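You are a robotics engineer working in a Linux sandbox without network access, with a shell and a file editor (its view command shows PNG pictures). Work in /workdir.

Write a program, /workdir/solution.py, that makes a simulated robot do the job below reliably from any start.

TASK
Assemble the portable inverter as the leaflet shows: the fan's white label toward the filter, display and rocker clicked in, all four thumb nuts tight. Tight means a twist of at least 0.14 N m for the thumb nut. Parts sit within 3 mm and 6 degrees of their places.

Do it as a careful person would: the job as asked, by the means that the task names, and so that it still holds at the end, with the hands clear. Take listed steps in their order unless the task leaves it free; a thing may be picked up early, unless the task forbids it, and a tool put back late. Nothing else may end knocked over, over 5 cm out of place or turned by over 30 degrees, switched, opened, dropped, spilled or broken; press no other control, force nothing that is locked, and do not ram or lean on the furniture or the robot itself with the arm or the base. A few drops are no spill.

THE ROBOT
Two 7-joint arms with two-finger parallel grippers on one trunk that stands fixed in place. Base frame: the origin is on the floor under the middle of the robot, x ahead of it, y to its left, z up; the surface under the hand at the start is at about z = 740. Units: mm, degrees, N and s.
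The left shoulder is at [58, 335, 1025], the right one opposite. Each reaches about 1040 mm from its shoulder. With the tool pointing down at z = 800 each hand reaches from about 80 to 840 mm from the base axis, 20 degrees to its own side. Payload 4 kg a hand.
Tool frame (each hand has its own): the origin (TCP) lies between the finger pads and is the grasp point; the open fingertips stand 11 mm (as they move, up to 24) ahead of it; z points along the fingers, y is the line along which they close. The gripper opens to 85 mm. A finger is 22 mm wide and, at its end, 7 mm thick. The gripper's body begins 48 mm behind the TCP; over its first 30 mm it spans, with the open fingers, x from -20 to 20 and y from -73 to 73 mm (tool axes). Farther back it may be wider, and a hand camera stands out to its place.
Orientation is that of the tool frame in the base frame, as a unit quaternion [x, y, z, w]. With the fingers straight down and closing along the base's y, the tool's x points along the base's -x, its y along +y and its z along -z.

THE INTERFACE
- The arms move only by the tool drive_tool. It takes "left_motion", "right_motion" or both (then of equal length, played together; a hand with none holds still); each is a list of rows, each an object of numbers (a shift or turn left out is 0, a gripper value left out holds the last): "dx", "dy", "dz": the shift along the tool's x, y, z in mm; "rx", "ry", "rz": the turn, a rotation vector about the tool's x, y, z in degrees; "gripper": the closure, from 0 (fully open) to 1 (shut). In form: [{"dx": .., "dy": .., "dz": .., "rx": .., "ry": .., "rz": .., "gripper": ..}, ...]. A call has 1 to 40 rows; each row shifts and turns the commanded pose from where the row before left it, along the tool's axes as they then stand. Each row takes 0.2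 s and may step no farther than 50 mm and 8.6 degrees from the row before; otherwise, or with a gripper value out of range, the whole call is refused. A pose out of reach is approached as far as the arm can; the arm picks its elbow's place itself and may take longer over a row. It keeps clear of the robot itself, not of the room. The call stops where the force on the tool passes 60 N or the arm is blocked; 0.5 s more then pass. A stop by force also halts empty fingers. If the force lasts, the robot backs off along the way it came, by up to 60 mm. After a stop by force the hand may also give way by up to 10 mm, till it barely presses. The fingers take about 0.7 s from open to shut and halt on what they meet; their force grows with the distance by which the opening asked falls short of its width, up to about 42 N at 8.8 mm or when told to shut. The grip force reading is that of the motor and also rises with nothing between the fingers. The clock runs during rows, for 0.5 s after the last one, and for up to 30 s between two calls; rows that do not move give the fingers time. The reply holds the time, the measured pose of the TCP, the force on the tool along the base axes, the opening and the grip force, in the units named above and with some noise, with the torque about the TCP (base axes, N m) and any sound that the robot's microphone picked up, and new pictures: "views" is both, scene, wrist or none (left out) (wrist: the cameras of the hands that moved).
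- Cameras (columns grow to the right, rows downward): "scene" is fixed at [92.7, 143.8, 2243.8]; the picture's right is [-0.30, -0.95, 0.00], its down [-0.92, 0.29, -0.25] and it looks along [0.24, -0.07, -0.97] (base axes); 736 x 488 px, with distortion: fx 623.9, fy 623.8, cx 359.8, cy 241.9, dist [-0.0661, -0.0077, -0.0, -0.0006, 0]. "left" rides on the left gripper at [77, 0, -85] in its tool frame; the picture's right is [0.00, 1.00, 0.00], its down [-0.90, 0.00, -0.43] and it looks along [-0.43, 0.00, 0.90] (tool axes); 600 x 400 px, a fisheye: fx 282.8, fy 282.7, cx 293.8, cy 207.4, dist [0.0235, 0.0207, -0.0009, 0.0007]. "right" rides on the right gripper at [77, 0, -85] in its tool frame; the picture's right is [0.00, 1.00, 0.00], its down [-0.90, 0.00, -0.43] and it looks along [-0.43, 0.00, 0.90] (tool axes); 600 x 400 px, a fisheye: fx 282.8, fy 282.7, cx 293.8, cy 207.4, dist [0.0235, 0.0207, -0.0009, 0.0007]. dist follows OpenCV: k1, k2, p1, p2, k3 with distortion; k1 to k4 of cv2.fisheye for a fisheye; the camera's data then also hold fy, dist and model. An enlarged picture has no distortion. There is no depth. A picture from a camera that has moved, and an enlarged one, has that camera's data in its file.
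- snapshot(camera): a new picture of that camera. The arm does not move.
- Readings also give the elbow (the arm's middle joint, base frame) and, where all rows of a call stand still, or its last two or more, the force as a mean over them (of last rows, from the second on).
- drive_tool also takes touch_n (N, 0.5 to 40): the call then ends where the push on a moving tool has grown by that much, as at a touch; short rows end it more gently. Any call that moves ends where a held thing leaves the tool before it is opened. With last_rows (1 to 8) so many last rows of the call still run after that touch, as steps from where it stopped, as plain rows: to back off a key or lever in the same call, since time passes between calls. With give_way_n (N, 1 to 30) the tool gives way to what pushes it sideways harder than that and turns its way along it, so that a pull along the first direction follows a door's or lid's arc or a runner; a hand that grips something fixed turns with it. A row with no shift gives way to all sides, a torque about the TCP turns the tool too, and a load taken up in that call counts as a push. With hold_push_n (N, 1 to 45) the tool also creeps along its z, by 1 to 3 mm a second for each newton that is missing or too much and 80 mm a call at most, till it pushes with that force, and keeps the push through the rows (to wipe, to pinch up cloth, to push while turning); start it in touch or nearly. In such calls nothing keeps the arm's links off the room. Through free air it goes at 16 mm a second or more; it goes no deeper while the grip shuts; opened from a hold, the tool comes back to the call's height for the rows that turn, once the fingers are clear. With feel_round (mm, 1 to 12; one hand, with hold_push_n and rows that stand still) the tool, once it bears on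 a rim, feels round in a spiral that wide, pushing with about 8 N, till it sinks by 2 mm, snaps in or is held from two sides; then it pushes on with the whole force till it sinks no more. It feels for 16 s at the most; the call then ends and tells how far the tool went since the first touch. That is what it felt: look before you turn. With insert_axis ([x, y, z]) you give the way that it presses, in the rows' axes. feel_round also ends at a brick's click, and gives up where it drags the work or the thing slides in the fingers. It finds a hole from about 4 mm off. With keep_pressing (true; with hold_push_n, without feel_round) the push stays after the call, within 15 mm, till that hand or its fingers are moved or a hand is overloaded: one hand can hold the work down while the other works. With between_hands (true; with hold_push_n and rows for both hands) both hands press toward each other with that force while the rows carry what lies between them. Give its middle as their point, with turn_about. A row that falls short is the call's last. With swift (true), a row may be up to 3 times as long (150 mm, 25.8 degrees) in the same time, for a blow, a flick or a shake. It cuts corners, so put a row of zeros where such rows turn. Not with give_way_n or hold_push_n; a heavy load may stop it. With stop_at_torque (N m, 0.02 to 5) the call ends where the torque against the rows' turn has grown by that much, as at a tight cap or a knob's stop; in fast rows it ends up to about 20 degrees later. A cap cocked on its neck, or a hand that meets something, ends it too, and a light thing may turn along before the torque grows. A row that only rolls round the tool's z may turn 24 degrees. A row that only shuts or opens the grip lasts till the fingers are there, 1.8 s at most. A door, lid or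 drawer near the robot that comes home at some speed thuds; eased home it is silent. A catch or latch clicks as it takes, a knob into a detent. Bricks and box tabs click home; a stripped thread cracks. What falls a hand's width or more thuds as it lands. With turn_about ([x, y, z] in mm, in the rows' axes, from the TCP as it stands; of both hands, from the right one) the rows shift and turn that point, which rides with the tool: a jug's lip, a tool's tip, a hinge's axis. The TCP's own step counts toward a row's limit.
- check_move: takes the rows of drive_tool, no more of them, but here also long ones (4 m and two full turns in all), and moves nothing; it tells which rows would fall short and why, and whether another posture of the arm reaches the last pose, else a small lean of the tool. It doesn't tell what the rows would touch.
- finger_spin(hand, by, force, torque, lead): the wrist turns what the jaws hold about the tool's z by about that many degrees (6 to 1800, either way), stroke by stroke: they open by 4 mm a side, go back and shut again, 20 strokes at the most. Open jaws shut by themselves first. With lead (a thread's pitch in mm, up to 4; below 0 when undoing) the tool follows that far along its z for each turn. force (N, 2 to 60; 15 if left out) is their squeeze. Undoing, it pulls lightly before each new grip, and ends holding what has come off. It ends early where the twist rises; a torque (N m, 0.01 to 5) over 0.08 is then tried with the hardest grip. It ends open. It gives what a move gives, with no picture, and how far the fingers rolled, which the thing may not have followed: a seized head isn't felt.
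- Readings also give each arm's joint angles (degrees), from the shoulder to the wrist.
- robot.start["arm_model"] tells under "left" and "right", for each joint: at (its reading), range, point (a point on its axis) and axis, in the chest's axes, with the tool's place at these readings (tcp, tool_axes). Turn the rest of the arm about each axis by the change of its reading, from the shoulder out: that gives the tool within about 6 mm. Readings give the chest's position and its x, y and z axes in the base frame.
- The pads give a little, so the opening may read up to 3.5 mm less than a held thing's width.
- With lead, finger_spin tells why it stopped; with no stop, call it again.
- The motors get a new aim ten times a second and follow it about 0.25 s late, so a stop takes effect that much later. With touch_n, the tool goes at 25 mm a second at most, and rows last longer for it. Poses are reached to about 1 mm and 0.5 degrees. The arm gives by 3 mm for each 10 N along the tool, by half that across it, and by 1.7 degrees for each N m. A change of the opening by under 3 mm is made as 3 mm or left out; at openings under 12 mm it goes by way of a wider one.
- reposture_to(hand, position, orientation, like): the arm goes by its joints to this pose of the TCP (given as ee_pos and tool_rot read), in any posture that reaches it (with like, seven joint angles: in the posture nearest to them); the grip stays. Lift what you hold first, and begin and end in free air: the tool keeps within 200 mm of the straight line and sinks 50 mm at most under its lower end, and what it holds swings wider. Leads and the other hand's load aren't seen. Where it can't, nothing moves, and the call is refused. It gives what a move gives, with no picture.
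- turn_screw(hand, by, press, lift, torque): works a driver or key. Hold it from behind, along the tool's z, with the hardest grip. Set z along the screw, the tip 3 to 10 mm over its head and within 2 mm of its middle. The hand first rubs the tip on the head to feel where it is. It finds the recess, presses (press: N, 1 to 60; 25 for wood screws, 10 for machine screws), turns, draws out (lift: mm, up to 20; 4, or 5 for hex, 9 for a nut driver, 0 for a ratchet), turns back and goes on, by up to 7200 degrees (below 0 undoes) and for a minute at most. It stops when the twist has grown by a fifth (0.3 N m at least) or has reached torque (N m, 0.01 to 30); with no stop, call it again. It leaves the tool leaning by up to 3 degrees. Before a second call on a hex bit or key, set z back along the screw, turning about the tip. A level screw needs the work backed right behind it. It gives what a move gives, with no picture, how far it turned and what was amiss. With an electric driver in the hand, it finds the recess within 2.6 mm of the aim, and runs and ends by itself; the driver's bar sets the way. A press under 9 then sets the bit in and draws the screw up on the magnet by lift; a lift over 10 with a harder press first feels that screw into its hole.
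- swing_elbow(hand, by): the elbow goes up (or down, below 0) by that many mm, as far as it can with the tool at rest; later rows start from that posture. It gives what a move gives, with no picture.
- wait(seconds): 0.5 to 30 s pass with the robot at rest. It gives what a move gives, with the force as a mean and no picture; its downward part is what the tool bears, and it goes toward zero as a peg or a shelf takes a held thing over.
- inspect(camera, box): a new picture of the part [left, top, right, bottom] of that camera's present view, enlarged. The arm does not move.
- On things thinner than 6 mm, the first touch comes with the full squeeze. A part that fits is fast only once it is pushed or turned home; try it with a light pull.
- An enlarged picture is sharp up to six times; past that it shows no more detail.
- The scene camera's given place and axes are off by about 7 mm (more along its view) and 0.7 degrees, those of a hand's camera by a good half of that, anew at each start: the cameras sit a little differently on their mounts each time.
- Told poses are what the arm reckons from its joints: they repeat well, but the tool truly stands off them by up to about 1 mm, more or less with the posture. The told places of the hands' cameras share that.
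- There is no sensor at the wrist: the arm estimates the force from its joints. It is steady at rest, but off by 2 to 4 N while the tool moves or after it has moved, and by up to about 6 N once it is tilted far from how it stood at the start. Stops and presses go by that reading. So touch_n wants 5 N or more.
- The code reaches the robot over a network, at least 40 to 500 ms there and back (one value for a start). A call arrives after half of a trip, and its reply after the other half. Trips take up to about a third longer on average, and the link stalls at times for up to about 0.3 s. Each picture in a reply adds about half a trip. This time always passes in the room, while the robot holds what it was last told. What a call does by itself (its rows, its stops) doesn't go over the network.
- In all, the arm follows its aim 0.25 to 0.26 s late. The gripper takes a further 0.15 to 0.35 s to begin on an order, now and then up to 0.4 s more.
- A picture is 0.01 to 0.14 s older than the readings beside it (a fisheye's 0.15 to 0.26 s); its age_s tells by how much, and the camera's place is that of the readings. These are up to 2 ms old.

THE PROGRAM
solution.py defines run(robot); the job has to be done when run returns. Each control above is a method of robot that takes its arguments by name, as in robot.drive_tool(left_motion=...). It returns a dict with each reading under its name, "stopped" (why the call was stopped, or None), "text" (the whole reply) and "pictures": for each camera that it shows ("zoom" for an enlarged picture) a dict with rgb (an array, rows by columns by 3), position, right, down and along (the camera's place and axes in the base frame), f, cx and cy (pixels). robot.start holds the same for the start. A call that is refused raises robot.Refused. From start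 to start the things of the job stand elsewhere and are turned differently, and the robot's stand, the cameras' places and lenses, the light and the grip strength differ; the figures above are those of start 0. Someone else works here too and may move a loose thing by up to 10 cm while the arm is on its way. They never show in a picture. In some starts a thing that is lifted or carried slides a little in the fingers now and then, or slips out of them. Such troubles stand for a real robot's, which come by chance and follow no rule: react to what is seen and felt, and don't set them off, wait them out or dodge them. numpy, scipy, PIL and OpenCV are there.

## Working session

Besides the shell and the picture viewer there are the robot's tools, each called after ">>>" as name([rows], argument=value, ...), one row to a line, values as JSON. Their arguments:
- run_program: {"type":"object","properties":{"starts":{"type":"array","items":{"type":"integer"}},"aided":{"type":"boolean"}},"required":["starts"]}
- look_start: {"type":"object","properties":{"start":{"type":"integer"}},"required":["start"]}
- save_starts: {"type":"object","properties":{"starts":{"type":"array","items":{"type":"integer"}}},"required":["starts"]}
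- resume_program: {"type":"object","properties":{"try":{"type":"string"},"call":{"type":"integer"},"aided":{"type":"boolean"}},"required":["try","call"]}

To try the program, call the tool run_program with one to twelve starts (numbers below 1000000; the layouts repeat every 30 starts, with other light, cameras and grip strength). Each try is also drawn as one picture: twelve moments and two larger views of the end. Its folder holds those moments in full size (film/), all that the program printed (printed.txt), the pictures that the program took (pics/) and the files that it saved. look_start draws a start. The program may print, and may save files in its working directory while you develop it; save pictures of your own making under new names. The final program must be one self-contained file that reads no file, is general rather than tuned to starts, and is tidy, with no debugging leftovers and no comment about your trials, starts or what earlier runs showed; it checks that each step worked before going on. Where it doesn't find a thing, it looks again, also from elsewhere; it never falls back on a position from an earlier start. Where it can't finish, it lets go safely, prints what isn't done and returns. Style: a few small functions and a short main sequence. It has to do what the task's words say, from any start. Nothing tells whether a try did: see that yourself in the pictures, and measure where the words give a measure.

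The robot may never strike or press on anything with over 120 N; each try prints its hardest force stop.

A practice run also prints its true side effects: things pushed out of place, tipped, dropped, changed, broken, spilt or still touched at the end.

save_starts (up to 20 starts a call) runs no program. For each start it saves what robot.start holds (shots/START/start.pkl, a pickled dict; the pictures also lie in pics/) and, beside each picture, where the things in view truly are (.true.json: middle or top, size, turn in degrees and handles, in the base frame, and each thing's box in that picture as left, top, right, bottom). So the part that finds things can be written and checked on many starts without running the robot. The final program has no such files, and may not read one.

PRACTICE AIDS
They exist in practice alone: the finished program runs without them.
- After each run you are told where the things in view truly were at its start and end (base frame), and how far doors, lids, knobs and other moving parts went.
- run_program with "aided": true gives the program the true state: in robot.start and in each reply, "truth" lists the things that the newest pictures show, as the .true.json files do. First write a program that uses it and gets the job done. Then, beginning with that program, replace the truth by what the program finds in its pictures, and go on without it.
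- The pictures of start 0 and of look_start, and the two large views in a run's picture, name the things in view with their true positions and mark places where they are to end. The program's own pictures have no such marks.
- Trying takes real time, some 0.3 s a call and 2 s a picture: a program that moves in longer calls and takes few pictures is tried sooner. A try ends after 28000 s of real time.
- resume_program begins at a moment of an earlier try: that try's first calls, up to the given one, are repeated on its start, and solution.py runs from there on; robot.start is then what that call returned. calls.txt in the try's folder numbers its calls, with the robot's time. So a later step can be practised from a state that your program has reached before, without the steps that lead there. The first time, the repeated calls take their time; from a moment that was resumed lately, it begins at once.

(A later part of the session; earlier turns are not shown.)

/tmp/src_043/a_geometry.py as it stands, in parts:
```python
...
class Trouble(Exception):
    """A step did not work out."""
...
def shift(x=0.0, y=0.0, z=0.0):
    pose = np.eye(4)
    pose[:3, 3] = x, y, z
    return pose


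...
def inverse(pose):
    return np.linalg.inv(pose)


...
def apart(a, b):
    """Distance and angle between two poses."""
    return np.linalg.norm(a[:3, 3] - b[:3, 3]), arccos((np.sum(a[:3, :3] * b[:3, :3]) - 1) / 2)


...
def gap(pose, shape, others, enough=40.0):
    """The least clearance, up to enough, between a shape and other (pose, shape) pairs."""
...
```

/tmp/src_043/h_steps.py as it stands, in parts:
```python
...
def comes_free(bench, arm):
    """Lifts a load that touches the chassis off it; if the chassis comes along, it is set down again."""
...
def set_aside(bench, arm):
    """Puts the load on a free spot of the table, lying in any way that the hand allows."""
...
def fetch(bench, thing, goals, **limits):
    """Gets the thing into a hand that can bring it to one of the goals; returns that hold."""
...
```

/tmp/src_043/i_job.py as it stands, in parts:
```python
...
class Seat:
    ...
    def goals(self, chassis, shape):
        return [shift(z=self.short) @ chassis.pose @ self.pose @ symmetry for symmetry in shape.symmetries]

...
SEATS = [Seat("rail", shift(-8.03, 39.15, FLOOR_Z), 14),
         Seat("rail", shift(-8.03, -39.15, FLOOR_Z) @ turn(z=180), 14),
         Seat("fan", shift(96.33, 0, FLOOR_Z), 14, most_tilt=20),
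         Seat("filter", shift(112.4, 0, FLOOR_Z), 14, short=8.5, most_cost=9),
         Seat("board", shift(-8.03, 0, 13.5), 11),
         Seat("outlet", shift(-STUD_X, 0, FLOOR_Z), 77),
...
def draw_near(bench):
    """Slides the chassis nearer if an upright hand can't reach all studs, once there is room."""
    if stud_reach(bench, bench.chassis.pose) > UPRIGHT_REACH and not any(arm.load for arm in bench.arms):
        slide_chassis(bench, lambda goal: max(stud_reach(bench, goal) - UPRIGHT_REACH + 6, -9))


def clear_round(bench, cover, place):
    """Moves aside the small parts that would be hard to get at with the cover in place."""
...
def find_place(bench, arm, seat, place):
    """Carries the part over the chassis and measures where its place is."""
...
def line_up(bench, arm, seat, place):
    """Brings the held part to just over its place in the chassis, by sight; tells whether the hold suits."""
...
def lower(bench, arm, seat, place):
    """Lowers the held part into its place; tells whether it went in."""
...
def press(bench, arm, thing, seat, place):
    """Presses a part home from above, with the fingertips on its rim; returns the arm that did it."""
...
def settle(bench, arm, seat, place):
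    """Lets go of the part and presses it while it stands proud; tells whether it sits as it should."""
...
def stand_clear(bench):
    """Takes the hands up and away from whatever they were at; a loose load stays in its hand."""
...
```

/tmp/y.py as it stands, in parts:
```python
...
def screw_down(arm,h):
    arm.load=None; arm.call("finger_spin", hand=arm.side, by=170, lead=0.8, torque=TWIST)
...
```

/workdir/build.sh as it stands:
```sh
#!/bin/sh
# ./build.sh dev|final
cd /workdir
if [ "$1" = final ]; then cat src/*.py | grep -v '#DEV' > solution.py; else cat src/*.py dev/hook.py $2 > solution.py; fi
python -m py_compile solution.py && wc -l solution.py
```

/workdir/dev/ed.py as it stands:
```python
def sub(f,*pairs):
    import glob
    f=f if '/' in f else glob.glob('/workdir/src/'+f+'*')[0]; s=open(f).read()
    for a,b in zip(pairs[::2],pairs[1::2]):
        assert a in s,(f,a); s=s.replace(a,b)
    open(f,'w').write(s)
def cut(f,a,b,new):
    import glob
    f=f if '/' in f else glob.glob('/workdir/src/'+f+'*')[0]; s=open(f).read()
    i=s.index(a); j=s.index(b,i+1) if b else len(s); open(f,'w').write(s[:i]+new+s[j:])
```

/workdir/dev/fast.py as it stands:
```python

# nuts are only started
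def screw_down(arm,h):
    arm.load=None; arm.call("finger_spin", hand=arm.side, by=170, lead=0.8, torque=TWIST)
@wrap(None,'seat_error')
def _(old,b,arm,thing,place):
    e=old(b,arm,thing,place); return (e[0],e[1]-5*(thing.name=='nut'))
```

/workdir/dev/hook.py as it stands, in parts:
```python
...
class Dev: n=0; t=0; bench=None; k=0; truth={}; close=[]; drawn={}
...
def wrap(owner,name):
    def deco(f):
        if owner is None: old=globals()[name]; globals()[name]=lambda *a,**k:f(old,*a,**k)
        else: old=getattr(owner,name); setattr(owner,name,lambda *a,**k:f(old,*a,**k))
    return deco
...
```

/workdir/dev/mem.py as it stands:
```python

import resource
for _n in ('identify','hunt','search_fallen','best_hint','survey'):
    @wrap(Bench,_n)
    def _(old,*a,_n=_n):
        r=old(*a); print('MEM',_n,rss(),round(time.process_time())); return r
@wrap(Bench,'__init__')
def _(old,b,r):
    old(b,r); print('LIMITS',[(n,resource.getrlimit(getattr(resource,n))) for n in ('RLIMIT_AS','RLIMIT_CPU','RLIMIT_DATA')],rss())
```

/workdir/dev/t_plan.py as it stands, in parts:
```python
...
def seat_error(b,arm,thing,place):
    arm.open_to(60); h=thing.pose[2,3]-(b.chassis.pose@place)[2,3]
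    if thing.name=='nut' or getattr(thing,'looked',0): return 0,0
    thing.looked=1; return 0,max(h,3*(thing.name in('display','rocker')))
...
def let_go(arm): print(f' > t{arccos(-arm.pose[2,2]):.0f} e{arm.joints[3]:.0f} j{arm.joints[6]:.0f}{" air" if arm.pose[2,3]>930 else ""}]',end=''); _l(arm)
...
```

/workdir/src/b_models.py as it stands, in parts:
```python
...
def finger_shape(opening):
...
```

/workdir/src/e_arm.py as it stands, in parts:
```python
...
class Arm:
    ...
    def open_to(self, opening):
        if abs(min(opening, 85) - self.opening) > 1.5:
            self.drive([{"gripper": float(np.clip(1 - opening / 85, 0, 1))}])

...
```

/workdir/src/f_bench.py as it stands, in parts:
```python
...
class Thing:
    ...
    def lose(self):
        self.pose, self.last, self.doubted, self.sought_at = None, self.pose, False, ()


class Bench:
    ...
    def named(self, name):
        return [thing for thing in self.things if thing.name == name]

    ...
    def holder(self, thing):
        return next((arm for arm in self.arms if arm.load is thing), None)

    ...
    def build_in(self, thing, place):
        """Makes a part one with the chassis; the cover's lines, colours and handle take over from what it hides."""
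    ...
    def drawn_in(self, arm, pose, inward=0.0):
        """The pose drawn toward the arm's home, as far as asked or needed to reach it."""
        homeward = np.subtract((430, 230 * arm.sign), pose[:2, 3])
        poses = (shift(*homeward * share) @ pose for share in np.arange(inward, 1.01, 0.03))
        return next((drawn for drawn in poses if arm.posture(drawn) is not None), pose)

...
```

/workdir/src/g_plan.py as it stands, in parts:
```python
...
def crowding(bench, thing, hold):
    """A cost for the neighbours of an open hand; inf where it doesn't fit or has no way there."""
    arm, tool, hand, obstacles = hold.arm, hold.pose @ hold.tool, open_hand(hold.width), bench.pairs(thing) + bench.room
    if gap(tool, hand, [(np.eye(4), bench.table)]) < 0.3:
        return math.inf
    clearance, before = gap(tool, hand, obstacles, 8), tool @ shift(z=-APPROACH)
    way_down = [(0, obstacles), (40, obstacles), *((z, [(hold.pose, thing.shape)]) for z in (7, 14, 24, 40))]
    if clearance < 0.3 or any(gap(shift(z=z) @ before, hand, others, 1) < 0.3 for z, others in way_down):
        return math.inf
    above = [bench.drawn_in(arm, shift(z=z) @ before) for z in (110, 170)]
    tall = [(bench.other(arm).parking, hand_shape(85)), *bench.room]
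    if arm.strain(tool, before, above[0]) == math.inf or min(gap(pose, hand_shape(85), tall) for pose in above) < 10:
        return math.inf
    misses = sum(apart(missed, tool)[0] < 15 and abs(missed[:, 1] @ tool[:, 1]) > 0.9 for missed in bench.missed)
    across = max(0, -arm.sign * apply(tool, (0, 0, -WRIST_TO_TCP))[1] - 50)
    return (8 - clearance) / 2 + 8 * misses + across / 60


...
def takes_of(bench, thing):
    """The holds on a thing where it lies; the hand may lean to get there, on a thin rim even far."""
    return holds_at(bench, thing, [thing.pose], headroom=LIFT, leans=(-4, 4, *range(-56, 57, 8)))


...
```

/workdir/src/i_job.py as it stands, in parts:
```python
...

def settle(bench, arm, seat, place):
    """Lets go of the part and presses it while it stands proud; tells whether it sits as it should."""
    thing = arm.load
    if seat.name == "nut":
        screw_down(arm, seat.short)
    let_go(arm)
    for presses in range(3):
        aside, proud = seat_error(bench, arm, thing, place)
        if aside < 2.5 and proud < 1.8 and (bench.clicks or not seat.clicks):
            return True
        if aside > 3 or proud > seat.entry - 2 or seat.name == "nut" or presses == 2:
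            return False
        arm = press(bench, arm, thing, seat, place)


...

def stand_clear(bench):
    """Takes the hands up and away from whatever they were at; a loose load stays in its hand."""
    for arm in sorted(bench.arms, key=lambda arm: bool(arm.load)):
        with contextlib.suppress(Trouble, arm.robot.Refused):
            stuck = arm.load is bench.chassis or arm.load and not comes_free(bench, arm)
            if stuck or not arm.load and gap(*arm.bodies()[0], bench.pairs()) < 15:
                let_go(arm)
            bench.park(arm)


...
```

```bash
cd /workdir && cp -r src /tmp/src_049 && cat > /tmp/e.py <<'EOF'
import sys; sys.path.insert(0,'dev')
from ed import *
sub('g','''    above = [bench.drawn_in(arm, shift(z=z) @ before) for z in (110, 170)]
''','''    if gap(tool, finger_shape(round(hold.width)), obstacles, 1) < 0.1:  # they would close on a neighbour too
        return math.inf
    above = [bench.drawn_in(arm, shift(z=z) @ before) for z in (110, 170)]
''')
cut('i','def settle(','def stand_clear(','''def press_home(bench, arm, thing, seat, place):
    """Presses a loose part while it stands proud; tells whether it sits as it should."""
    for presses in range(3):
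        aside, proud = seat_error(bench, arm, thing, place)
        if aside < 2.5 and proud < 1.8 and (bench.clicks or not seat.clicks):
            return True
        if aside > 3 or proud > seat.entry - 2 or seat.name == "nut" or presses == 2:
            return False
        arm = press(bench, arm, thing, seat, place)


def set_in(bench, thing, seat):
    """Carries a part to its seat and fixes it there; tells whether it sits as it should."""
    give = fetch(bench, thing, seat.goals(bench.chassis, thing.shape), **seat.limits)
    arm = give.arm
    bench.clicks.clear()
    place = find_place(bench, arm, seat, inverse(bench.chassis.pose) @ shift(z=-seat.short) @ give.pose)
    if not line_up(bench, arm, seat, place):
        set_aside(bench, arm)
        return False
    if not lower(bench, arm, seat, place) and comes_free(bench, arm):
        return False
    if seat.name == "nut":
        screw_down(arm, seat.short)
    let_go(arm)
    return press_home(bench, arm, thing, seat, place)


def dropped_in(bench, thing, seat):
    """Presses home a part that has fallen into its seat too deep to be gripped; tells whether it sits there."""
    if thing.pose is not None and not bench.holder(thing) and seat.name != "nut":
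        for place in (seat.pose @ symmetry for symmetry in thing.shape.symmetries):
            if max(apart(bench.chassis.pose @ place, thing.pose)) < 10 and not takes_of(bench, thing):
                return press_home(bench, press(bench, None, thing, seat, place), thing, seat, place)
    return False


def mount(bench, seat):
    chassis = bench.chassis
    draw_near(bench)
    thing = min(bench.named(seat.name), key=lambda it: -1 if bench.holder(it) else math.inf if it.pose is None
                else apart(it.pose, chassis.pose @ seat.pose)[0])
    if seat.name == "cover" and not bench.holder(thing):
        clear_round(bench, thing, chassis.pose @ seat.pose)
    if not any(dropped_in(bench, thing, seat) or set_in(bench, thing, seat) for _ in range(4)):
        raise Trouble(f"the {seat.name} does not sit in its place")
    bench.build_in(thing, seat.pose)


''')
EOF
python /tmp/e.py; grep -n "settle" -r dev/*.py | head; cat dev/hook.py; cat dev/plan.sh; awk 'length>120{print FILENAME": "FNR}' src/*.py
```

```text
# ======================= DEV HOOKS
import sys, os, time, pickle, traceback, re
np.set_printoptions(precision=2, suppress=True, linewidth=200)
def V6(T): return np.r_[T[:3,3], rotation_of(T)]
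class Dev: n=0; t=0; bench=None; k=0; truth={}; close=[]; drawn={}
class Spy:
    def __init__(s, robot): s.r=robot; s.start=robot.start; s.Refused=robot.Refused
    def __getattr__(s, name):
        def call(**k):
            r=getattr(s.r,name)(**k); Dev.n+=1; Dev.t=r.get('time_s',Dev.t)
            h=k.get('hand') or ('left' if 'left_motion' in k else 'right' if 'right_motion' in k else None)
            extra=' | '.join(l for l in r['text'].split('\n') if l and not re.match(r'(time_s|left_|right_|chest|\w+ joints allow)',l))
            if 'heard' in r['text']: print('HEARD',repr(r.get('heard')),[x for x in r if not x.startswith(('left','right'))])
            if h:
                rows=k.get(h+'_motion'); o={a:b for a,b in k.items() if not a.endswith('motion') and a not in('hand','position','orientation','like')}
                print(f"  #{Dev.n} t={Dev.t} {name[:6]} {h[0]} {len(rows) if rows else ''} {o or ''} p={r[h+'_ee_pos']} F={r[h+'_contact_force']} op={r[h+'_opening']}/{r[h+'_grasp_force']}", np.round(r[h+'_joint angles']).astype(int) if name[0] in 'rf' else '', 'STOP '+r['stopped'] if r['stopped'] else '', extra[:300])
            elif name=='wait' and 'sound' in r['text']: print('  wait',extra[:200])
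            return r
        return call
def overlay(view,items,g=0.7,others=()):
    im=np.ascontiguousarray((255*(view.image[...,::-1]/255)**g).astype('u1'))
    for k,(pose,shape) in enumerate(items):
        P,W=marks_from(view,shape,pose); s=visible_marks(view,shape,pose,others)
        a=view.project(P[s]); t=unit(view.project(P[s]+0.1*W[s])-a)
        for u,v in zip(a,t): cv2.line(im,tuple(((u-2.5*v)*16).astype(int)),tuple(((u+2.5*v)*16).astype(int)),[(0,0,255),(0,255,0),(255,0,255),(0,255,255)][k%4],1,cv2.LINE_AA,4)
    return np.ascontiguousarray(im[::-1,::-1])
def wrap(owner,name):
    def deco(f):
        if owner is None: old=globals()[name]; globals()[name]=lambda *a,**k:f(old,*a,**k)
        else: old=getattr(owner,name); setattr(owner,name,lambda *a,**k:f(old,*a,**k))
    return deco
@wrap(Arm,'inspect')
def _(old,arm,*a,**k):
    v=old(arm,*a,**k); v.n=Dev.n
    with open('views.pkl','ab') as f: pickle.dump(dict(n=Dev.n,side=arm.side,pose=v.pose,f=v.focal,c=v.centre,tint=v.table_tint,tool=arm.pose,opening=arm.opening,err=arm.mount_error,box=a[0]),f)
    return v
@wrap(None,'fit')
def _(old,views,shape,pose,spans,others=(),pivot=None):
    f=old(views,shape,pose,spans,others,pivot); who=sys._getframe(2).f_code.co_name
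    if who not in('recognise','mount_error','<listcomp>'):
        name=next((t.name for t in Dev.bench.things if t.shape is shape),'?'); m=shift(*shape.middle)
        print(f"  FIT {who} {name} v{[v.n for v in views]} s={f.support:.2f} c={likeness(views,shape,f.pose,others):.2f} n={[int(visible_marks(v,shape,f.pose,others).sum()) for v in views]} d={V6(inverse(pose@m)@f.pose@m)}")
        for v in views: 
            if f.support>Dev.drawn.get((v.n,name),-1): Dev.drawn[v.n,name]=f.support; cv2.imwrite(f'ov/{v.n:03d}_{name}.jpg',overlay(v,[(f.pose,shape)],others=others))
        with open('fits.pkl','ab') as o: pickle.dump(dict(name=name,views=[(v.n,v.pose,np.packbits(v.open>0)) for v in views],pose=pose,spans=spans,who=who,pivot=pivot,found=f.pose,others=[(p,s.boxes) for p,s in others]),o)
    return f
@wrap(Bench,'check')
def _(old,b,thing,views,pose,*a):
    f=old(b,thing,views,pose,*a); print(f"   check {thing.name} {apply(f.pose,thing.shape.middle).round()} {f.support:.2f}"); return f
@wrap(Bench,'hunt')
def _(old,b,thing,views):
    print('HUNT',thing.name,Dev.n); pickle.dump(state(b),open(f'hunt_{Dev.n}.pkl','wb')); p=old(b,thing,views); print('HUNTED',thing.name,None if p is None else (apply(p,thing.shape.middle).round(),p[2,:3])); 
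    for v in Dev.close: cv2.imwrite(f'ov/{v.n:03d}_hunt.jpg',overlay(v,[] if p is None else [(p,thing.shape)]))
    Dev.close.clear(); return p
@wrap(Bench,'close_views')
def _(old,b,arm,point,*a):
    print('CLOSE',arm.side,point,Dev.n); v=old(b,arm,point,*a); Dev.close+=v[-1]*int(arm.mount_error[:3,3].any()); return v
@wrap(None,'mount_error')
def _(old,*a):
    try: e=old(*a); print('MOUNT',V6(e)); return e
    finally: print('MOUNTINFO',getattr(mount_error,'info',None))
@wrap(Bench,'__init__')
def _(old,b,robot): old(b,robot); Dev.bench=b
@wrap(Bench,'identify')
def _(old,b,views):
    old(b,views)
    print('SURVEY',Dev.n,'wall',b.wall_y,[(t.name,None if t.pose is None else t.centre.round().astype(int).tolist()) for t in b.things])
    for v in views: cv2.imwrite(f'ov/{v.n:03d}_survey.jpg',overlay(v,b.pairs()))
def state(b):
    return dict(things=[(t.name,t.pose) for t in b.things],bare=b.open_table,inland=b.inland,wall=b.wall_y,room=b.room[0][1].boxes,arms=[dict(mount_error=a.mount_error,table_tint=a.table_tint,parking=a.parking,aim=a.aim,mount=a.mount,joints=a.joints,lens={k:a.lens[k] for k in('f','cx','cy')}) for a in b.arms])
@wrap(None,'mount')
def _(old,b,seat):
    i=[s is seat for s in SEATS].index(True)
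    print(f'== STEP {i} {seat.name} call={Dev.n} t={Dev.t} real={time.time()-Dev.t0:.0f} cpu={time.process_time():.0f}')
    pickle.dump(state(b),open(f'state_{Dev.n}.pkl','wb')); return old(b,seat)
@wrap(None,'fetch')
def _(old,b,thing,*a,**k):
    pickle.dump(state(b),open(f'fetch_{Dev.n}.pkl','wb')); return old(b,thing,*a,**k)
@wrap(None,'pick_up')
def _(old,b,thing,take):
    T=thing.pose@take.tool
    print(f'TAKE {thing.name} {take.arm.side} w={take.grip.width} tilt={arccos(-T[2,2]):.0f} cost={take.cost:.1f} lean={take.lean} grip={V6(take.grip.pose)}'); return old(b,thing,take)
@wrap(None,'seat_error')
def _(old,b,arm,thing,place):
    e=old(b,arm,thing,place); print(f'ERROR {thing.name} {e[0]:.2f} {e[1]:.2f}'); return e
@wrap(None,'lower')
def _(old,b,arm,seat,place):
    ok=old(b,arm,seat,place); print(f'HEIGHT {seat.name} {ok}',V6(inverse(b.chassis.pose@place)@arm.load.pose),'hold',V6(arm.grip.pose@arm.hold)); return ok
@wrap(None,'stand_clear')
def _(old,b):
    if sys.exc_info()[0]: print('WHERE',' > '.join(f.name for f in traceback.extract_tb(sys.exc_info()[2]) if f.name not in('_','<lambda>')))
    return old(b)
@wrap(None,'run')
def _(old,robot):
    out=sys.stdout; sys.stdout=open('log.txt','w',buffering=1); os.makedirs('ov',exist_ok=True); Dev.t0=time.time(); cv2.setNumThreads(1)
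    try: old(Spy(robot))
    except Exception: traceback.print_exc(file=sys.stdout); print(traceback.format_exc()[-60:],file=out)
    print(f'== END call={Dev.n} t={Dev.t} real={time.time()-Dev.t0:.0f} cpu={time.process_time():.0f}')
@wrap(None,'comes_free')
def _(old,b,arm):
    n=Dev.n; r=old(b,arm)
    if Dev.n>n: print('GOT free' if r else 'GOT STUCK',arm.load.name)
    return r
cd /workdir; export OMP_NUM_THREADS=1 OPENBLAS_NUM_THREADS=1; (python dev/t_plan.py '?[0-4]' > /tmp/p1 2>&1 & python dev/t_plan.py '?[5-9]' > /tmp/p2 2>&1; wait)
cat /tmp/p1 /tmp/p2 | python -c "
import sys,re
s=sys.stdin.read(); s=re.sub(r'( +!! \w+ unreachable row[^\n]*\n)+',' UNREACH',s)
s=re.sub(r'  [a-z]+ \[[lr] w\d+ t(0|15) e\d+ > t(0|15) e\d+ j-?\d+\](?=  |The)','',s); s=re.sub(r' [je]-?\d+','',s)
s=re.sub(r'(nut|display|rocker) \[\w w\d+ t\d+ > t\d+\] \[\w w\d+ t(0|15) > t(0|15)\]',lambda m:m[1][0].upper()+'R',s); print(re.sub(' +',' ',s).replace('The inverter is assembled.',' OK'))" | cut -c1-300
```

```bash
cd /workdir && cat dev/t_plan.py | head -60; ./build.sh dev dev/fast.py; time sh dev/plan.sh
```

```text
# offline kinematic run of the whole job from a run's first state: python dev/t_plan.py RUN...
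exec(open('/workdir/dev/lib.py').read())
import traceback
class Fake:
    start=shot_start(0)
    class Refused(Exception): pass
    def __init__(s): s.t=0
    def bind(s,b): s.b=b; s.A={a.side:a for a in b.arms}; s.P={a.side:a.aim for a in b.arms}; s.O={h:85 for h in s.A}; s.J={a.side:a.joints for a in b.arms}; s.W={h:0 for h in s.A}
    def reply(s,**k):
        r=dict(stopped=None,text='',heard='snap')
        for h in s.A: r.update({h+'_ee_pos':s.P[h][:3,3],h+'_tool_rot':Rotation.from_matrix(s.P[h][:3,:3]).as_quat(),h+'_opening':s.O[h],h+'_joint angles':s.J[h]})
        return r|k
    def drive_tool(s,**k):
        h='left' if 'left_motion' in k else 'right'; a=s.A[h]; worst=9
        for r in k[h+'_motion']:
            s.t+=0.2
            if 'gripper' in r: s.O[h]=max(s.W[h],85*(1-r['gripper'])); s.W[h]=0; s.t+=1
            p=s.P[h]@shift(*[r.get(x,0) for x in('dx','dy','dz')])@turn(*[r.get(x,0) for x in('rx','ry','rz')])
            j=a.posture(p)
            if j is None: print(f'   !! {h} unreachable row',p[:3,3],[f.name for f in traceback.extract_stack()[3:-3]])
            else: s.J[h]=j
            s.P[h]=p
            worst=min(worst,gap(p,hand_shape(round(s.O[h])),s.b.pairs(a.load,s.b.other(a).load,CUR[0])+s.b.room+s.b.other(a).bodies()[:1]))
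        if worst<0: print(f'   !! {h} hand gap {worst:.1f}',[f.name for f in traceback.extract_stack()[3:-3]])
        s.t+=0.8; return s.reply()
    def reposture_to(s,hand,position,orientation,like):
        s.P[hand]=shift(*position); s.P[hand][:3,:3]=Rotation.from_quat(orientation).as_matrix(); s.t+=1+np.abs(np.array(like)-s.J[hand]).max()/20; s.J[hand]=np.array(like); return s.reply()
    def finger_spin(s,hand,**k): return s.reply(stopped='torque asked',**{'fingers rolled':2})
    def wait(s,seconds): s.t+=1.3; return s.reply()
CUR=[None]; comes_free=lambda b,a:True
Arm.view=lambda arm,*a,**k:arm.call('wait',seconds=0.5) and None
Bench.refit=lambda *a,**k:None
Bench.survey=lambda b:print('   survey')
side_view=lambda *a:[]; check_label=lambda *a:None; visible_marks=lambda *a:np.zeros(1); fit=lambda v,s,p,*a:Fit(p,1.0)
def seat_error(b,arm,thing,place):
    arm.open_to(60); h=thing.pose[2,3]-(b.chassis.pose@place)[2,3]
    if thing.name=='nut' or getattr(thing,'looked',0): return 0,0
    thing.looked=1; return 0,max(h,3*(thing.name in('display','rocker')))
_c=close_on
def close_on(thing,hold):
    arm,grip=hold.arm,hold.grip
    if abs(hold.lean)>8: print(' LEAN',hold.lean,apply(grip.pose,(0,0,17)).round(),grip.pose[:3,2],round(hold.cost),end='')
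    arm.robot.W[arm.side]=grip.width; CUR[0]=thing; print(f' [{arm.side[0]} w{grip.width:.0f} t{arccos(-arm.pose[2,2]):.0f} e{arm.joints[3]:.0f}',end=''); _c(thing,hold)
_l=let_go
def let_go(arm): print(f' > t{arccos(-arm.pose[2,2]):.0f} e{arm.joints[3]:.0f} j{arm.joints[6]:.0f}{" air" if arm.pose[2,3]>930 else ""}]',end=''); _l(arm)
_m=mount
def mount(b,seat):
    t=time.process_time(); print(' ',seat.name,end=''); _m(b,seat); t=time.process_time()-t; print(f' ({t:.0f}s)' if t>4 else '',end='')
_B=Bench
_p=persist
def persist(b,step,tries=1): return _p(b,step,1)
for r in sys.argv[1:] or ['*']:
  for d in sorted(glob.glob(f'/workdir/dev/states/L{r}.pkl')):
    R=Fake(); b=_B(R); restore(b,pickle.load(open(d,'rb'))); R.bind(b); Bench=lambda robot:b
    for a in b.arms: b.choose_parking(a)
    print(d[-7:-4],end=''); run(R)
2369 solution.py
L00 louvre [r w14 t1 > t0] [l w58 t45 > t45] RR NR OK
L01 louvre [r w58 t4 > t0] [l w58 t45 > t45] DR RR NR OK
L02 louvre [r w14 t39 > t45] OK
L03 louvre [r w58 t38 > t45] OK
L04 louvre [r w58 t1 > t0] [r w58 t30 > t60] NR OK
L10 louvre [r w58 t0 > t0] [r w58 t45 > t45] rocker [r w24 t4 > t0] OK
L11 louvre [r w58 t5 [l w2 t49 > t42 air] > t0] DR NR NR OK
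L12 rail [r w16 t30 > t30] louvre [r w58 t30 > t60] cover [l w16 t30 > t30] [l w16 t0 > t0] NR OK
L13 louvre [r w14 t31 > t60] cover [l w22 t15 > t15] [l w16 t0 > t0] (6s) DR NR OK
L14 louvre [r w14 t29 > t60] DR NR (4s) NR OK
L20 louvre [r w58 t36 > t60] DR NR NR OK
L21 rail [l w14 t0 > t0] [l w16 t0 > t0] outlet [r w2 t30 > t30] louvreTrouble: the louvre is not in sight
Not done: louvre, cover, display, rocker, nut, nut, nut, nut
L22 rail [l w14 t0 > t0] [l w16 t0 > t0] louvre [r w14 t1 > t0] [r w58 t45 > t45] DR RR NR (4s) NR NR OK
L23 rail [r w14 t0 > t0] [l w16 t0 > t0] louvre [r w58 t30 > t60] DR NR NR (4s) NR OK
L24 louvre [r w58 t1 > t0] [r w58 t45 > t45] NR OK
L05 rail [l w14 t0 > t0] [l w16 t0 > t0] louvre [r w58 t1 > t0] [r w58 t30 > t60] NR NR OK
L06 louvre LEAN -56 [ 0. 0. 69.] [ 0. -0. -1.] 61 [r w2 t15 > t0] nut [r w22 t4 > t0] NR OK
L07 louvre [r w58 t7 [l w2 t49 > t42 air] > t0] DR RR NR NR OK
L08 rail [l w14 t0 > t0] [l w16 t0 > t0] louvre [r w58 t1 > t0] [l w58 t30 > t60] RR NR NR OK
L09 louvre [r w58 t1 > t0] [l w58 t45 > t45] RR NR OK
L15 louvre [r w14 t38 > t45] display [l w32 t4 > t0] NR NR OK
L16 louvre [l w58 t29 > t60] NR OK
L17 louvre LEAN 32 [ 0. -40. 68.] [ 0. 0.97 -0.26] 46 [r w2 t56 [l w2 t35 > t40 air] > t0] DR NR nutTrouble: the nut is not in sight
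Not done: nut
L18 louvre [r w14 t1 > t0] [l w58 t45 > t45] RR NR OK
L19 louvre [r w58 t30 > t60] NR OK
L25 louvre [r w58 t0 > t0] [r w58 t30 > t60] OK
L26 rail [l w16 t16 > t15] louvre UNREACH LEAN -40 [ 0. -40. 66.] [0. 0.97 0.26] 58 [r w2 t52 [l w2 t56 > t52 air] > t0] DR NR OK
L27 louvre [r w58 t4 > t0] [l w58 t45 > t45] NR OK
L28 louvre [r w58 t45 > t45] NR OK
L29 louvre [r w58 t1 > t0] [r w58 t30 > t60] cover [l w16 t0 > t0] (4s) NR OK

real	4m46.370s
user	9m18.376s
sys	0m0.413s
```

```bash
cd /workdir && cat > dev/slipin.py <<'EOF'

# practice only: lets a part go once it is lined up
Dev.left={}
SLIPS=dict(filter=1,rail=1,fan=1)
LAST=4
@wrap(None,'lower')
def _(old,b,arm,seat,place):
    i=[s is seat for s in SEATS].index(True); thing=arm.load
    if Dev.left.setdefault(i,SLIPS.get(seat.name,0))<=0 or i==1: return old(b,arm,seat,place)
    Dev.left[i]-=1
    print('DROP',thing.name,thing.centre); arm.load=None; thing.lose(); pickle.dump(thing.last,open(f'last_{Dev.n}.pkl','wb')); arm.open_to(arm.opening+7)
    raise Trouble(f'the {thing.name} was let fall')
@wrap(None,'persist')
def _(old,b,step,tries=7):
    Dev.k+=1
    return old(b,step,tries) and Dev.k<LAST
EOF
cat dev/fast.py dev/mem.py dev/slipin.py > /tmp/y.py; ./build.sh dev /tmp/y.py
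```

```text
2395 solution.py
```

>>> run_program(starts=[390,391,394,399])

```text
start 390: the program ran to its end; ended at 750 s after 433 calls; force stops 0; side effects: none; picture: runs/050_start390/film.png
truly, at the start (base frame, mm): inverter chassis middle [554.0, 138.0, 786.0], turned 87.0 degrees; board rail middle [412.0, 138.0, 749.0], turned -87.0 degrees; board rail middle [334.0, 100.0, 749.0], turned 89.0 degrees; tested circuit board middle [404.0, 331.0, 764.0], turned -2.0 degrees; case fan middle [435.0, -29.0, 770.0], turned -77.0 degrees; air filter middle [568.0, -98.0, 777.0], turned -84.0 degrees; louvred end plate middle [420.0, -391.0, 750.0], turned -37.0 degrees; outlet end plate middle [562.0, -47.0, 785.0], turned -84.0 degrees; inverter cover middle [532.0, 483.0, 795.0], turned -89.0 degrees; thumb nut middle [470.0, -88.0, 746.0], turned 20.0 degrees; thumb nut middle [425.0, -221.0, 746.0], turned -69.0 degrees; thumb nut middle [355.0, -143.0, 746.0], turned 72.0 degrees; thumb nut middle [645.0, -269.0, 746.0], turned 38.0 degrees; display module middle [488.0, -247.0, 749.0], turned 30.0 degrees; power rocker middle [353.0, -187.0, 751.0], turned -89.0 degrees; plate stand middle [568.0, -98.0, 758.0], turned -84.0 degrees
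truly, at the end (base frame, mm): inverter chassis middle [554.0, 138.0, 786.0], turned 87.0 degrees; board rail middle [515.0, 132.0, 755.0], turned 87.0 degrees; board rail middle [593.0, 128.0, 755.0], turned -93.0 degrees; tested circuit board middle [404.0, 331.0, 764.0], turned -2.0 degrees; case fan middle [560.0, 234.0, 776.0], turned -115.0 degrees; air filter middle [560.0, 250.0, 776.0], turned -93.0 degrees; louvred end plate middle [420.0, -391.0, 750.0], turned -37.0 degrees; outlet end plate middle [562.0, -47.0, 785.0], turned -84.0 degrees; inverter cover middle [532.0, 483.0, 795.0], turned -89.0 degrees; thumb nut middle [470.0, -88.0, 746.0], turned 20.0 degrees; thumb nut middle [425.0, -221.0, 746.0], turned -69.0 degrees; thumb nut middle [355.0, -143.0, 746.0], turned 72.0 degrees; thumb nut middle [645.0, -269.0, 746.0], turned 38.0 degrees; display module middle [488.0, -247.0, 749.0], turned 30.0 degrees; power rocker middle [353.0, -187.0, 751.0], turned -89.0 degrees; plate stand middle [568.0, -98.0, 758.0], turned -84.0 degrees

start 391: the program ran to its end; ended at 786 s after 439 calls; force stops 0; side effects: none; picture: runs/050_start391/film.png
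truly, at the start (base frame, mm): inverter chassis middle [645.0, -20.0, 786.0], turned 83.0 degrees; board rail middle [539.0, -79.0, 749.0], turned -86.0 degrees; board rail middle [472.0, -13.0, 749.0], turned -88.0 degrees; tested circuit board middle [468.0, 280.0, 764.0], turned -1.0 degrees; case fan middle [520.0, -237.0, 770.0], turned -75.0 degrees; air filter middle [637.0, -277.0, 777.0], turned -94.0 degrees; louvred end plate middle [722.0, -271.0, 755.0], turned -4.0 degrees; outlet end plate middle [640.0, -225.0, 785.0], turned -94.0 degrees; inverter cover middle [657.0, 312.0, 795.0], turned 117.0 degrees; thumb nut middle [586.0, -509.0, 746.0], turned -3.0 degrees; thumb nut middle [721.0, -441.0, 746.0], turned -48.0 degrees; thumb nut middle [512.0, -477.0, 746.0], turned -74.0 degrees; thumb nut middle [517.0, -404.0, 746.0], turned 130.0 degrees; display module middle [527.0, -546.0, 749.0], turned -8.0 degrees; power rocker middle [501.0, -322.0, 751.0], turned -120.0 degrees; plate stand middle [637.0, -277.0, 758.0], turned -94.0 degrees
truly, at the end (base frame, mm): inverter chassis middle [645.0, -20.0, 786.0], turned 83.0 degrees; board rail middle [606.0, -23.0, 755.0], turned 83.0 degrees; board rail middle [683.0, -33.0, 755.0], turned -97.0 degrees; tested circuit board middle [468.0, 280.0, 764.0], turned -1.0 degrees; case fan middle [657.0, 75.0, 776.0], turned -119.0 degrees; air filter middle [659.0, 92.0, 776.0], turned 83.0 degrees; louvred end plate middle [722.0, -271.0, 755.0], turned -4.0 degrees; outlet end plate middle [640.0, -225.0, 785.0], turned -94.0 degrees; inverter cover middle [657.0, 312.0, 795.0], turned 117.0 degrees; thumb nut middle [586.0, -509.0, 746.0], turned -3.0 degrees; thumb nut middle [721.0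, -441.0, 746.0], turned -48.0 degrees; thumb nut middle [512.0, -477.0, 746.0], turned -74.0 degrees; thumb nut middle [517.0, -404.0, 746.0], turned 130.0 degrees; display module middle [527.0, -546.0, 749.0], turned -8.0 degrees; power rocker middle [501.0, -322.0, 751.0], turned -120.0 degrees; plate stand middle [637.0, -277.0, 758.0], turned -94.0 degrees

start 394: the program ran to its end; ended at 782 s after 434 calls; force stops 0; side effects: none; picture: runs/050_start394/film.png
truly, at the start (base frame, mm): inverter chassis middle [582.0, 87.0, 786.0], turned -70.0 degrees; board rail middle [443.0, 96.0, 749.0], turned -90.0 degrees; board rail middle [363.0, 94.0, 749.0], turned -101.0 degrees; tested circuit board middle [417.0, 404.0, 764.0], turned 41.0 degrees; case fan middle [452.0, -207.0, 770.0], turned -87.0 degrees; air filter middle [595.0, -203.0, 777.0], turned -91.0 degrees; louvred end plate middle [554.0, -369.0, 750.0], turned -85.0 degrees; outlet end plate middle [596.0, -152.0, 785.0], turned -91.0 degrees; inverter cover middle [618.0, 458.0, 795.0], turned 105.0 degrees; thumb nut middle [417.0, -261.0, 746.0], turned 85.0 degrees; thumb nut middle [685.0, -230.0, 746.0], turned -113.0 degrees; thumb nut middle [358.0, -351.0, 746.0], turned -167.0 degrees; thumb nut middle [370.0, -104.0, 746.0], turned -3.0 degrees; display module middle [445.0, -116.0, 749.0], turned -4.0 degrees; power rocker middle [415.0, -51.0, 751.0], turned 82.0 degrees; plate stand middle [595.0, -203.0, 758.0], turned -91.0 degrees
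truly, at the end (base frame, mm): inverter chassis middle [582.0, 87.0, 786.0], turned -70.0 degrees; board rail middle [616.0, 108.0, 755.0], turned -70.0 degrees; board rail middle [543.0, 81.0, 755.0], turned 110.0 degrees; tested circuit board middle [417.0, 404.0, 764.0], turned 41.0 degrees; case fan middle [615.0, -3.0, 776.0], turned 90.0 degrees; air filter middle [621.0, -17.0, 776.0], turned -69.0 degrees; louvred end plate middle [554.0, -369.0, 750.0], turned -85.0 degrees; outlet end plate middle [596.0, -152.0, 785.0], turned -91.0 degrees; inverter cover middle [618.0, 458.0, 795.0], turned 105.0 degrees; thumb nut middle [417.0, -261.0, 746.0], turned 85.0 degrees; thumb nut middle [685.0, -230.0, 746.0], turned -113.0 degrees; thumb nut middle [358.0, -351.0, 746.0], turned -167.0 degrees; thumb nut middle [370.0, -104.0, 746.0], turned -3.0 degrees; display module middle [445.0, -116.0, 749.0], turned -4.0 degrees; power rocker middle [415.0, -51.0, 751.0], turned 82.0 degrees; plate stand middle [595.0, -203.0, 758.0], turned -91.0 degrees

start 399: the program ran to its end; ended at 912 s after 490 calls; force stops 0; side effects: none; picture: runs/050_start399/film.png
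truly, at the start (base frame, mm): inverter chassis middle [624.0, 49.0, 786.0], turned 89.0 degrees; board rail middle [459.0, -76.0, 749.0], turned 87.0 degrees; board rail middle [472.0, 145.0, 749.0], turned 84.0 degrees; tested circuit board middle [504.0, 354.0, 764.0], turned -11.0 degrees; case fan middle [518.0, -157.0, 770.0], turned -85.0 degrees; air filter middle [698.0, -214.0, 777.0], turned -96.0 degrees; louvred end plate middle [528.0, -329.0, 750.0], turned 120.0 degrees; outlet end plate middle [703.0, -162.0, 785.0], turned -96.0 degrees; inverter cover middle [725.0, 383.0, 795.0], turned 18.0 degrees; thumb nut middle [554.0, -449.0, 746.0], turned -156.0 degrees; thumb nut middle [429.0, -307.0, 746.0], turned -135.0 degrees; thumb nut middle [518.0, 48.0, 746.0], turned 1.0 degrees; thumb nut middle [721.0, -368.0, 746.0], turned 60.0 degrees; display module middle [580.0, -229.0, 749.0], turned 42.0 degrees; power rocker middle [652.0, -346.0, 751.0], turned 43.0 degrees; plate stand middle [698.0, -214.0, 758.0], turned -96.0 degrees
truly, at the end (base frame, mm): inverter chassis middle [624.0, 49.0, 786.0], turned 89.0 degrees; board rail middle [663.0, 41.0, 755.0], turned -90.0 degrees; board rail middle [585.0, 42.0, 755.0], turned 89.0 degrees; tested circuit board middle [504.0, 354.0, 764.0], turned -11.0 degrees; case fan middle [626.0, 145.0, 776.0], turned -112.0 degrees; air filter middle [626.0, 161.0, 776.0], turned -91.0 degrees; louvred end plate middle [528.0, -329.0, 750.0], turned 120.0 degrees; outlet end plate middle [703.0, -162.0, 785.0], turned -96.0 degrees; inverter cover middle [725.0, 383.0, 795.0], turned 18.0 degrees; thumb nut middle [554.0, -449.0, 746.0], turned -156.0 degrees; thumb nut middle [429.0, -307.0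, 746.0], turned -135.0 degrees; thumb nut middle [518.0, 48.0, 746.0], turned 1.0 degrees; thumb nut middle [721.0, -368.0, 746.0], turned 60.0 degrees; display module middle [580.0, -229.0, 749.0], turned 42.0 degrees; power rocker middle [652.0, -346.0, 751.0], turned 43.0 degrees; plate stand middle [698.0, -214.0, 758.0], turned -96.0 degrees
```

```bash
cd /workdir; for d in runs/050*; do echo $d; grep -E '^DROP|^HUNTED|^Trouble|^TAKE|^ERROR|^== STEP|^Not' $d/log.txt | cut -c1-110 | head -40; done | head -130; python dev/fanlook.py 050_start390:560,234,87 2>&1 | tail -3; cat dev/fanlook.py | head -30
```

```text
runs/050_start390
== STEP 0 rail call=40 t=65.7 real=71 cpu=17
TAKE rail left w=16.2 tilt=0 cost=0.0 lean=0 grip=[  0.     0.    26.25 180.     0.    -0.  ]
DROP rail [516.07 132.59 772.83]
Trouble: the rail was let fall
HUNTED rail (array([515., 132., 755.]), array([0.  , 0.02, 1.  ]))
== STEP 0 rail call=109 t=239.8 real=218 cpu=43
TAKE rail left w=16.2 tilt=1 cost=2.9 lean=0 grip=[  0.     0.    26.25 180.     0.    -0.  ]
ERROR rail -1.93 -1.74
== STEP 1 rail call=155 t=296.8 real=271 cpu=48
TAKE rail left w=16.2 tilt=0 cost=2.0 lean=0 grip=[  0.     0.    26.25 180.     0.    -0.  ]
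ERROR rail -1.63 -1.37
== STEP 2 fan call=192 t=353.6 real=319 cpu=51
TAKE fan left w=20 tilt=0 cost=0.0 lean=0 grip=[   0.     -0.     68.13 -127.28  127.28    0.  ]
DROP fan [559.31 235.04 793.49]
Trouble: the fan was let fall
HUNTED fan (array([560., 235., 776.]), array([ 0., -0.,  1.]))
== STEP 2 fan call=261 t=486.5 real=425 cpu=69
TAKE fan left w=20 tilt=0 cost=0.0 lean=0 grip=[   0.     -0.     68.13 -127.28  127.28    0.  ]
ERROR fan -1.86 -1.95
== STEP 3 filter call=302 t=544.7 real=481 cpu=74
TAKE filter left w=3.8 tilt=0 cost=0.8 lean=0 grip=[  0.     0.    77.18 127.28 127.28  -0.  ]
DROP filter [560.29 250.91 794.7 ]
Trouble: the filter was let fall
HUNTED filter (array([560., 250., 787.]), array([0.02, 0.01, 1.  ]))
== STEP 3 filter call=371 t=663.7 real=579 cpu=87
TAKE filter left w=3.8 tilt=1 cost=1.9 lean=0 grip=[  0.     0.    77.18 127.28 127.28  -0.  ]
ERROR filter 0.23 8.72
ERROR filter -1.87 -1.98
Not done: filter, board, outlet, louvre, cover, display, rocker, nut, nut, nut, nut
runs/050_start391
== STEP 0 rail call=42 t=81.8 real=77 cpu=16
TAKE rail right w=16.2 tilt=0 cost=0.3 lean=0 grip=[ -0.     0.    26.25   0.   180.     0.  ]
DROP rail [604.91 -24.88 772.24]
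Trouble: the rail was let fall
HUNTED rail (array([605., -24., 755.]), array([-0.  ,  0.03,  1.  ]))
== STEP 0 rail call=121 t=249.2 real=224 cpu=41
TAKE rail right w=16.2 tilt=1 cost=3.0 lean=0 grip=[ -0.     0.    26.25   0.   180.     0.  ]
ERROR rail -2.01 -2.26
== STEP 1 rail call=162 t=298.9 real=269 cpu=45
TAKE rail right w=16.2 tilt=0 cost=0.0 lean=0 grip=[  0.     0.    26.25 180.     0.    -0.  ]
ERROR rail -1.99 -1.51
== STEP 2 fan call=199 t=343.8 real=309 cpu=48
TAKE fan right w=20 tilt=15 cost=1.0 lean=0 grip=[  0.     4.86  70.16 119.27 119.27 -15.7 ]
DROP fan [656.04  74.27 794.64]
Trouble: the fan was let fall
HUNTED fan (array([657.,  74., 776.]), array([-0.01, -0.01,  1.  ]))
== STEP 2 fan call=268 t=501.3 real=443 cpu=85
TAKE fan left w=20 tilt=1 cost=0.0 lean=0 grip=[   0.     -0.     68.13 -127.28  127.28    0.  ]
ERROR fan -1.97 -2.10
== STEP 3 filter call=309 t=556.9 real=496 cpu=90
TAKE filter right w=3.8 tilt=15 cost=2.5 lean=0 grip=[   0.      6.22   79.2   119.27 -119.27   15.7 ]
DROP filter [659.31  89.35 794.33]
Trouble: the filter was let fall
HUNTED filter (array([655.,  91., 783.]), array([-0.01, -0.99, -0.15]))
== STEP 3 filter call=380 t=688.4 real=609 cpu=111
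TAKE filter left w=3.8 tilt=7 cost=4.9 lean=0 grip=[ -0.   -49.2   23.78 -58.11  58.11  75.73]
ERROR filter 0.42 8.88
ERROR filter -0.78 -1.92
Not done: filter, board, outlet, louvre, cover, display, rocker, nut, nut, nut, nut
runs/050_start394
== STEP 0 rail call=42 t=68.7 real=71 cpu=17
TAKE rail left w=16.2 tilt=0 cost=0.0 lean=0 grip=[  0.     0.    26.25 180.     0.    -0.  ]
DROP rail [617.08 107.08 772.29]
Trouble: the rail was let fall
HUNTED rail (array([616., 107., 755.]), array([0.  , 0.01, 1.  ]))
== STEP 0 rail call=116 t=249.5 real=223 cpu=45
TAKE rail left w=16.2 tilt=1 cost=2.9 lean=0 grip=[ -0.     0.    26.25   0.   180.     0.  ]
ERROR rail -1.55 -2.04
== STEP 1 rail call=157 t=304.9 real=271 cpu=49
TAKE rail left w=16.2 tilt=0 cost=0.6 lean=0 grip=[ -0.     0.    26.25   0.   180.     0.  ]
ERROR rail -1.70 -1.69
== STEP 2 fan call=194 t=362.4 real=318 cpu=52
TAKE fan right w=20 tilt=0 cost=0.0 lean=0 grip=[  0.     0.    68.13 127.28 127.28  -0.  ]
DROP fan [614.89  -2.67 793.71]
Trouble: the fan was let fall
HUNTED fan (array([615.,  -3., 776.]), array([-0., -0.,  1.]))
== STEP 2 fan call=265 t=511.6 real=436 cpu=70
TAKE fan left w=20 tilt=0 cost=0.0 lean=0 grip=[  0.     0.    68.13 127.28 127.28  -0.  ]
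ERROR fan -1.96 -2.78
== STEP 3 filter call=307 t=571.9 real=492 cpu=76
TAKE filter right w=3.8 tilt=0 cost=0.0 lean=0 grip=[  0.     0.    77.18 127.28 127.28  -0.  ]
DROP filter [621.16 -18.39 793.9 ]
Trouble: the filter was let fall
HUNTED filter (array([620., -18., 787.]), array([-0.02, -0.  ,  1.  ]))
== STEP 3 filter call=378 t=699.1 real=596 cpu=89
TAKE filter left w=3.8 tilt=1 cost=2.0 lean=0 grip=[  0.     0.    77.18 127.28 127.28  -0.  ]
ERROR filter 0.57 7.65
ERROR filter -0.59 -2.25
Not done: filter, board, outlet, louvre, cover, display, rocker, nut, nut, nut, nut
runs/050_start399
HUNTED board (array([504., 355., 764.]), array([0., 0., 1.]))
== STEP 0 rail call=58 t=133.4 real=132 cpu=41
TAKE rail left w=16.2 tilt=0 cost=0.0 lean=0 grip=[ -0.     0.    26.25   0.   180.     0.  ]
DROP rail [584.81  41.88 772.52]
Trouble: the rail was let fall
HUNTED rail (array([585.,  42., 755.]), array([0.  , 0.01, 1.  ]))
== STEP 0 rail call=132 t=291.9 real=267 cpu=68
TAKE rail right w=16.2 tilt=0 cost=2.7 lean=0 grip=[ -0.     0.    26.25   0.   180.     0.  ]
ERROR rail -1.90 -2.02
== STEP 1 rail call=174 t=345.7 real=314 cpu=72
TAKE rail left w=16.2 tilt=0 cost=0.4 lean=0 grip=[ -0.     0.    26.25   0.   180.     0.  ]
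ERROR rail -1.76 -2.06
== STEP 2 fan call=213 t=409.2 real=364 cpu=75
TAKE fan right w=20 tilt=15 cost=1.0 lean=0 grip=[  0.     4.86  70.16 119.27 119.27 -15.7 ]
DROP fan [624.1  145.82 794.15]
Trouble: the fan was let fall
HUNTED board (array([504., 354., 764.]), array([0., 0., 1.]))
HUNTED fan (array([624., 146., 776.]), array([-0.,  0.,  1.]))
== STEP 2 fan call=310 t=626.8 real=551 cpu=121
TAKE fan left w=20 tilt=0 cost=0.0 lean=0 grip=[   0.     -0.     68.13 -127.28  127.28    0.  ]
ERROR fan -1.92 -1.88
== STEP 3 filter call=352 t=684.8 real=607 cpu=126
TAKE filter right w=3.8 tilt=15 cost=2.5 lean=0 grip=[   0.     -6.22   79.2  -119.27 -119.27  -15.7 ]
DROP filter [624.3  160.84 794.5 ]
Trouble: the filter was let fall
HUNTED filter (array([625., 161., 789.]), array([-0.02,  0.  ,  1.  ]))
== STEP 3 filter call=433 t=830.1 real=740 cpu=150
TAKE filter left w=3.8 tilt=1 cost=0.9 lean=0 grip=[  -0.     -0.     77.18 -127.28  127.28    0.  ]
ERROR filter 0.24 9.64
ERROR filter -2.09 -1.97
Not done: filter, board, outlet, louvre, cover, display, rocker, nut, nut, nut, nut
# python dev/fanlook.py RUN:x,y,yaw ...   crops of the seated fan from either side
exec(open('/workdir/dev/lib.py').read())
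rows=[]
for a in sys.argv[1:]:
    r,p=a.split(':'); x,y,yaw=map(float,p.split(',')); C=shift(x,y,740)@turn(z=yaw); seat=C@SEATS[2].pose; S=fan_shape(); c=apply(seat,S.middle); got=[]
    for f in sorted(glob.glob(f'runs/{r}/pics/*zoom.png'),key=lambda f:int(os.path.basename(f).split('_')[0])):
        j=json.load(open(f[:-4]+'.json')); j['rgb']=cv2.imread(f)[...,::-1]; v=View(j,camera_pose(j)); u=v.project(c); h,w=v.open.shape
        if not(20<u[0]<w-20 and 20<u[1]<h-20): continue
        P,_,seen=near_side(v,S,seat,[(C,chassis_shape())]); dark=(sample(v.image,v.project(P[seen])).max(1)<85).mean() if seen.mean()>0.4 else 0
        if dark<0.6: continue
        ft=fit([v],S,seat,(8,8,8,0,0,2),[(C,chassis_shape())])
        if ft.support<0.5: continue
        d=unit(v.eye-c)@C[:3,0]; s=v.focal*62/math.dist(v.eye,c)
        up=v.project(c+(0,0,10))-u; ang=heading(up)+90
        M=cv2.getRotationMatrix2D(tuple(u),ang,100/s); M[:,2]+=100-u
        im=cv2.warpAffine((255*(v.image[...,::-1]/255)**0.7).astype('u1'),M,(200,200))
        cv2.putText(im,f"{r[-3:]} #{os.path.basename(f).split('_')[0]} {'filter side' if d>0 else 'inner side'}",(2,12),0,0.42,(0,0,255),1)
        got.append((d,im,ft.support))
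        if len(got)>=18: break
    g=[k for k in got if k[2]>0.35]
    plus=[k for k in g if k[0]>0.2][:2]; minus=[k for k in g if k[0]<-0.2][:3-min(2,len(plus))]
    rows+=([k[1] for k in plus+minus]+[np.zeros((200,200,3),'u1')]*3)[:3]
rows+=[np.zeros((200,200,3),'u1')]*(-len(rows)%6)
cv2.imwrite('/tmp/a.png',np.vstack([np.hstack(rows[i:i+6]) for i in range(0,len(rows),6)]))
```

```bash
cd /workdir && cat > /tmp/e.py <<'EOF'
import sys; sys.path.insert(0,'dev')
from ed import *
cut('i','def dropped_in(','def mount(','''def dropped_in(bench, thing, seat):
    """Presses home a part that is in its seat already and can't be taken out; tells whether it sits there."""
    if thing.pose is not None and not bench.holder(thing) and seat.name != "nut":
        for place in (seat.pose @ symmetry for symmetry in thing.shape.symmetries):
            if max(apart(bench.chassis.pose @ place, thing.pose)) < 10 and (seat.clicks or not takes_of(bench, thing)):
                return press_home(bench, press(bench, None, thing, seat, place), thing, seat, place)
    return False


''')
EOF
python /tmp/e.py; awk 'length>120{print FILENAME": "FNR}' src/*.py
cat > dev/slipin.py <<'EOF'

# practice only: lets a part go once it is lined up, or loses it once it is seated
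Dev.left={}; Dev.lost={}
SLIPS=dict(board=1,outlet=1,cover=1,display=1)
LOSE=dict(filter=1,rocker=1,louvre=1)
LAST=11
@wrap(None,'lower')
def _(old,b,arm,seat,place):
    i=[s is seat for s in SEATS].index(True); thing=arm.load
    if Dev.left.setdefault(i,SLIPS.get(seat.name,0))<=0 or i==1: return old(b,arm,seat,place)
    Dev.left[i]-=1
    print('DROP',thing.name,thing.centre); arm.load=None; thing.lose(); pickle.dump(thing.last,open(f'last_{Dev.n}.pkl','wb')); arm.open_to(arm.opening+7)
    raise Trouble(f'the {thing.name} was let fall')
@wrap(None,'press_home')
def _(old,b,arm,thing,seat,place):
    ok=old(b,arm,thing,seat,place)
    if not ok or Dev.lost.setdefault(seat.name,LOSE.get(seat.name,0))<=0: return ok
    Dev.lost[seat.name]-=1; print('DROP seated',thing.name)
    raise Trouble(f'the {thing.name} was lost from view')
@wrap(None,'dropped_in')
def _(old,b,thing,seat):
    n=Dev.n; r=old(b,thing,seat)
    if Dev.n>n: print('DROPPED IN',thing.name,r)
    return r
@wrap(None,'persist')
def _(old,b,step,tries=7):
    Dev.k+=1
    return old(b,step,tries) and Dev.k<LAST
EOF
cat dev/fast.py dev/mem.py dev/slipin.py > /tmp/y.py; ./build.sh dev /tmp/y.py
```

```text
2407 solution.py
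```

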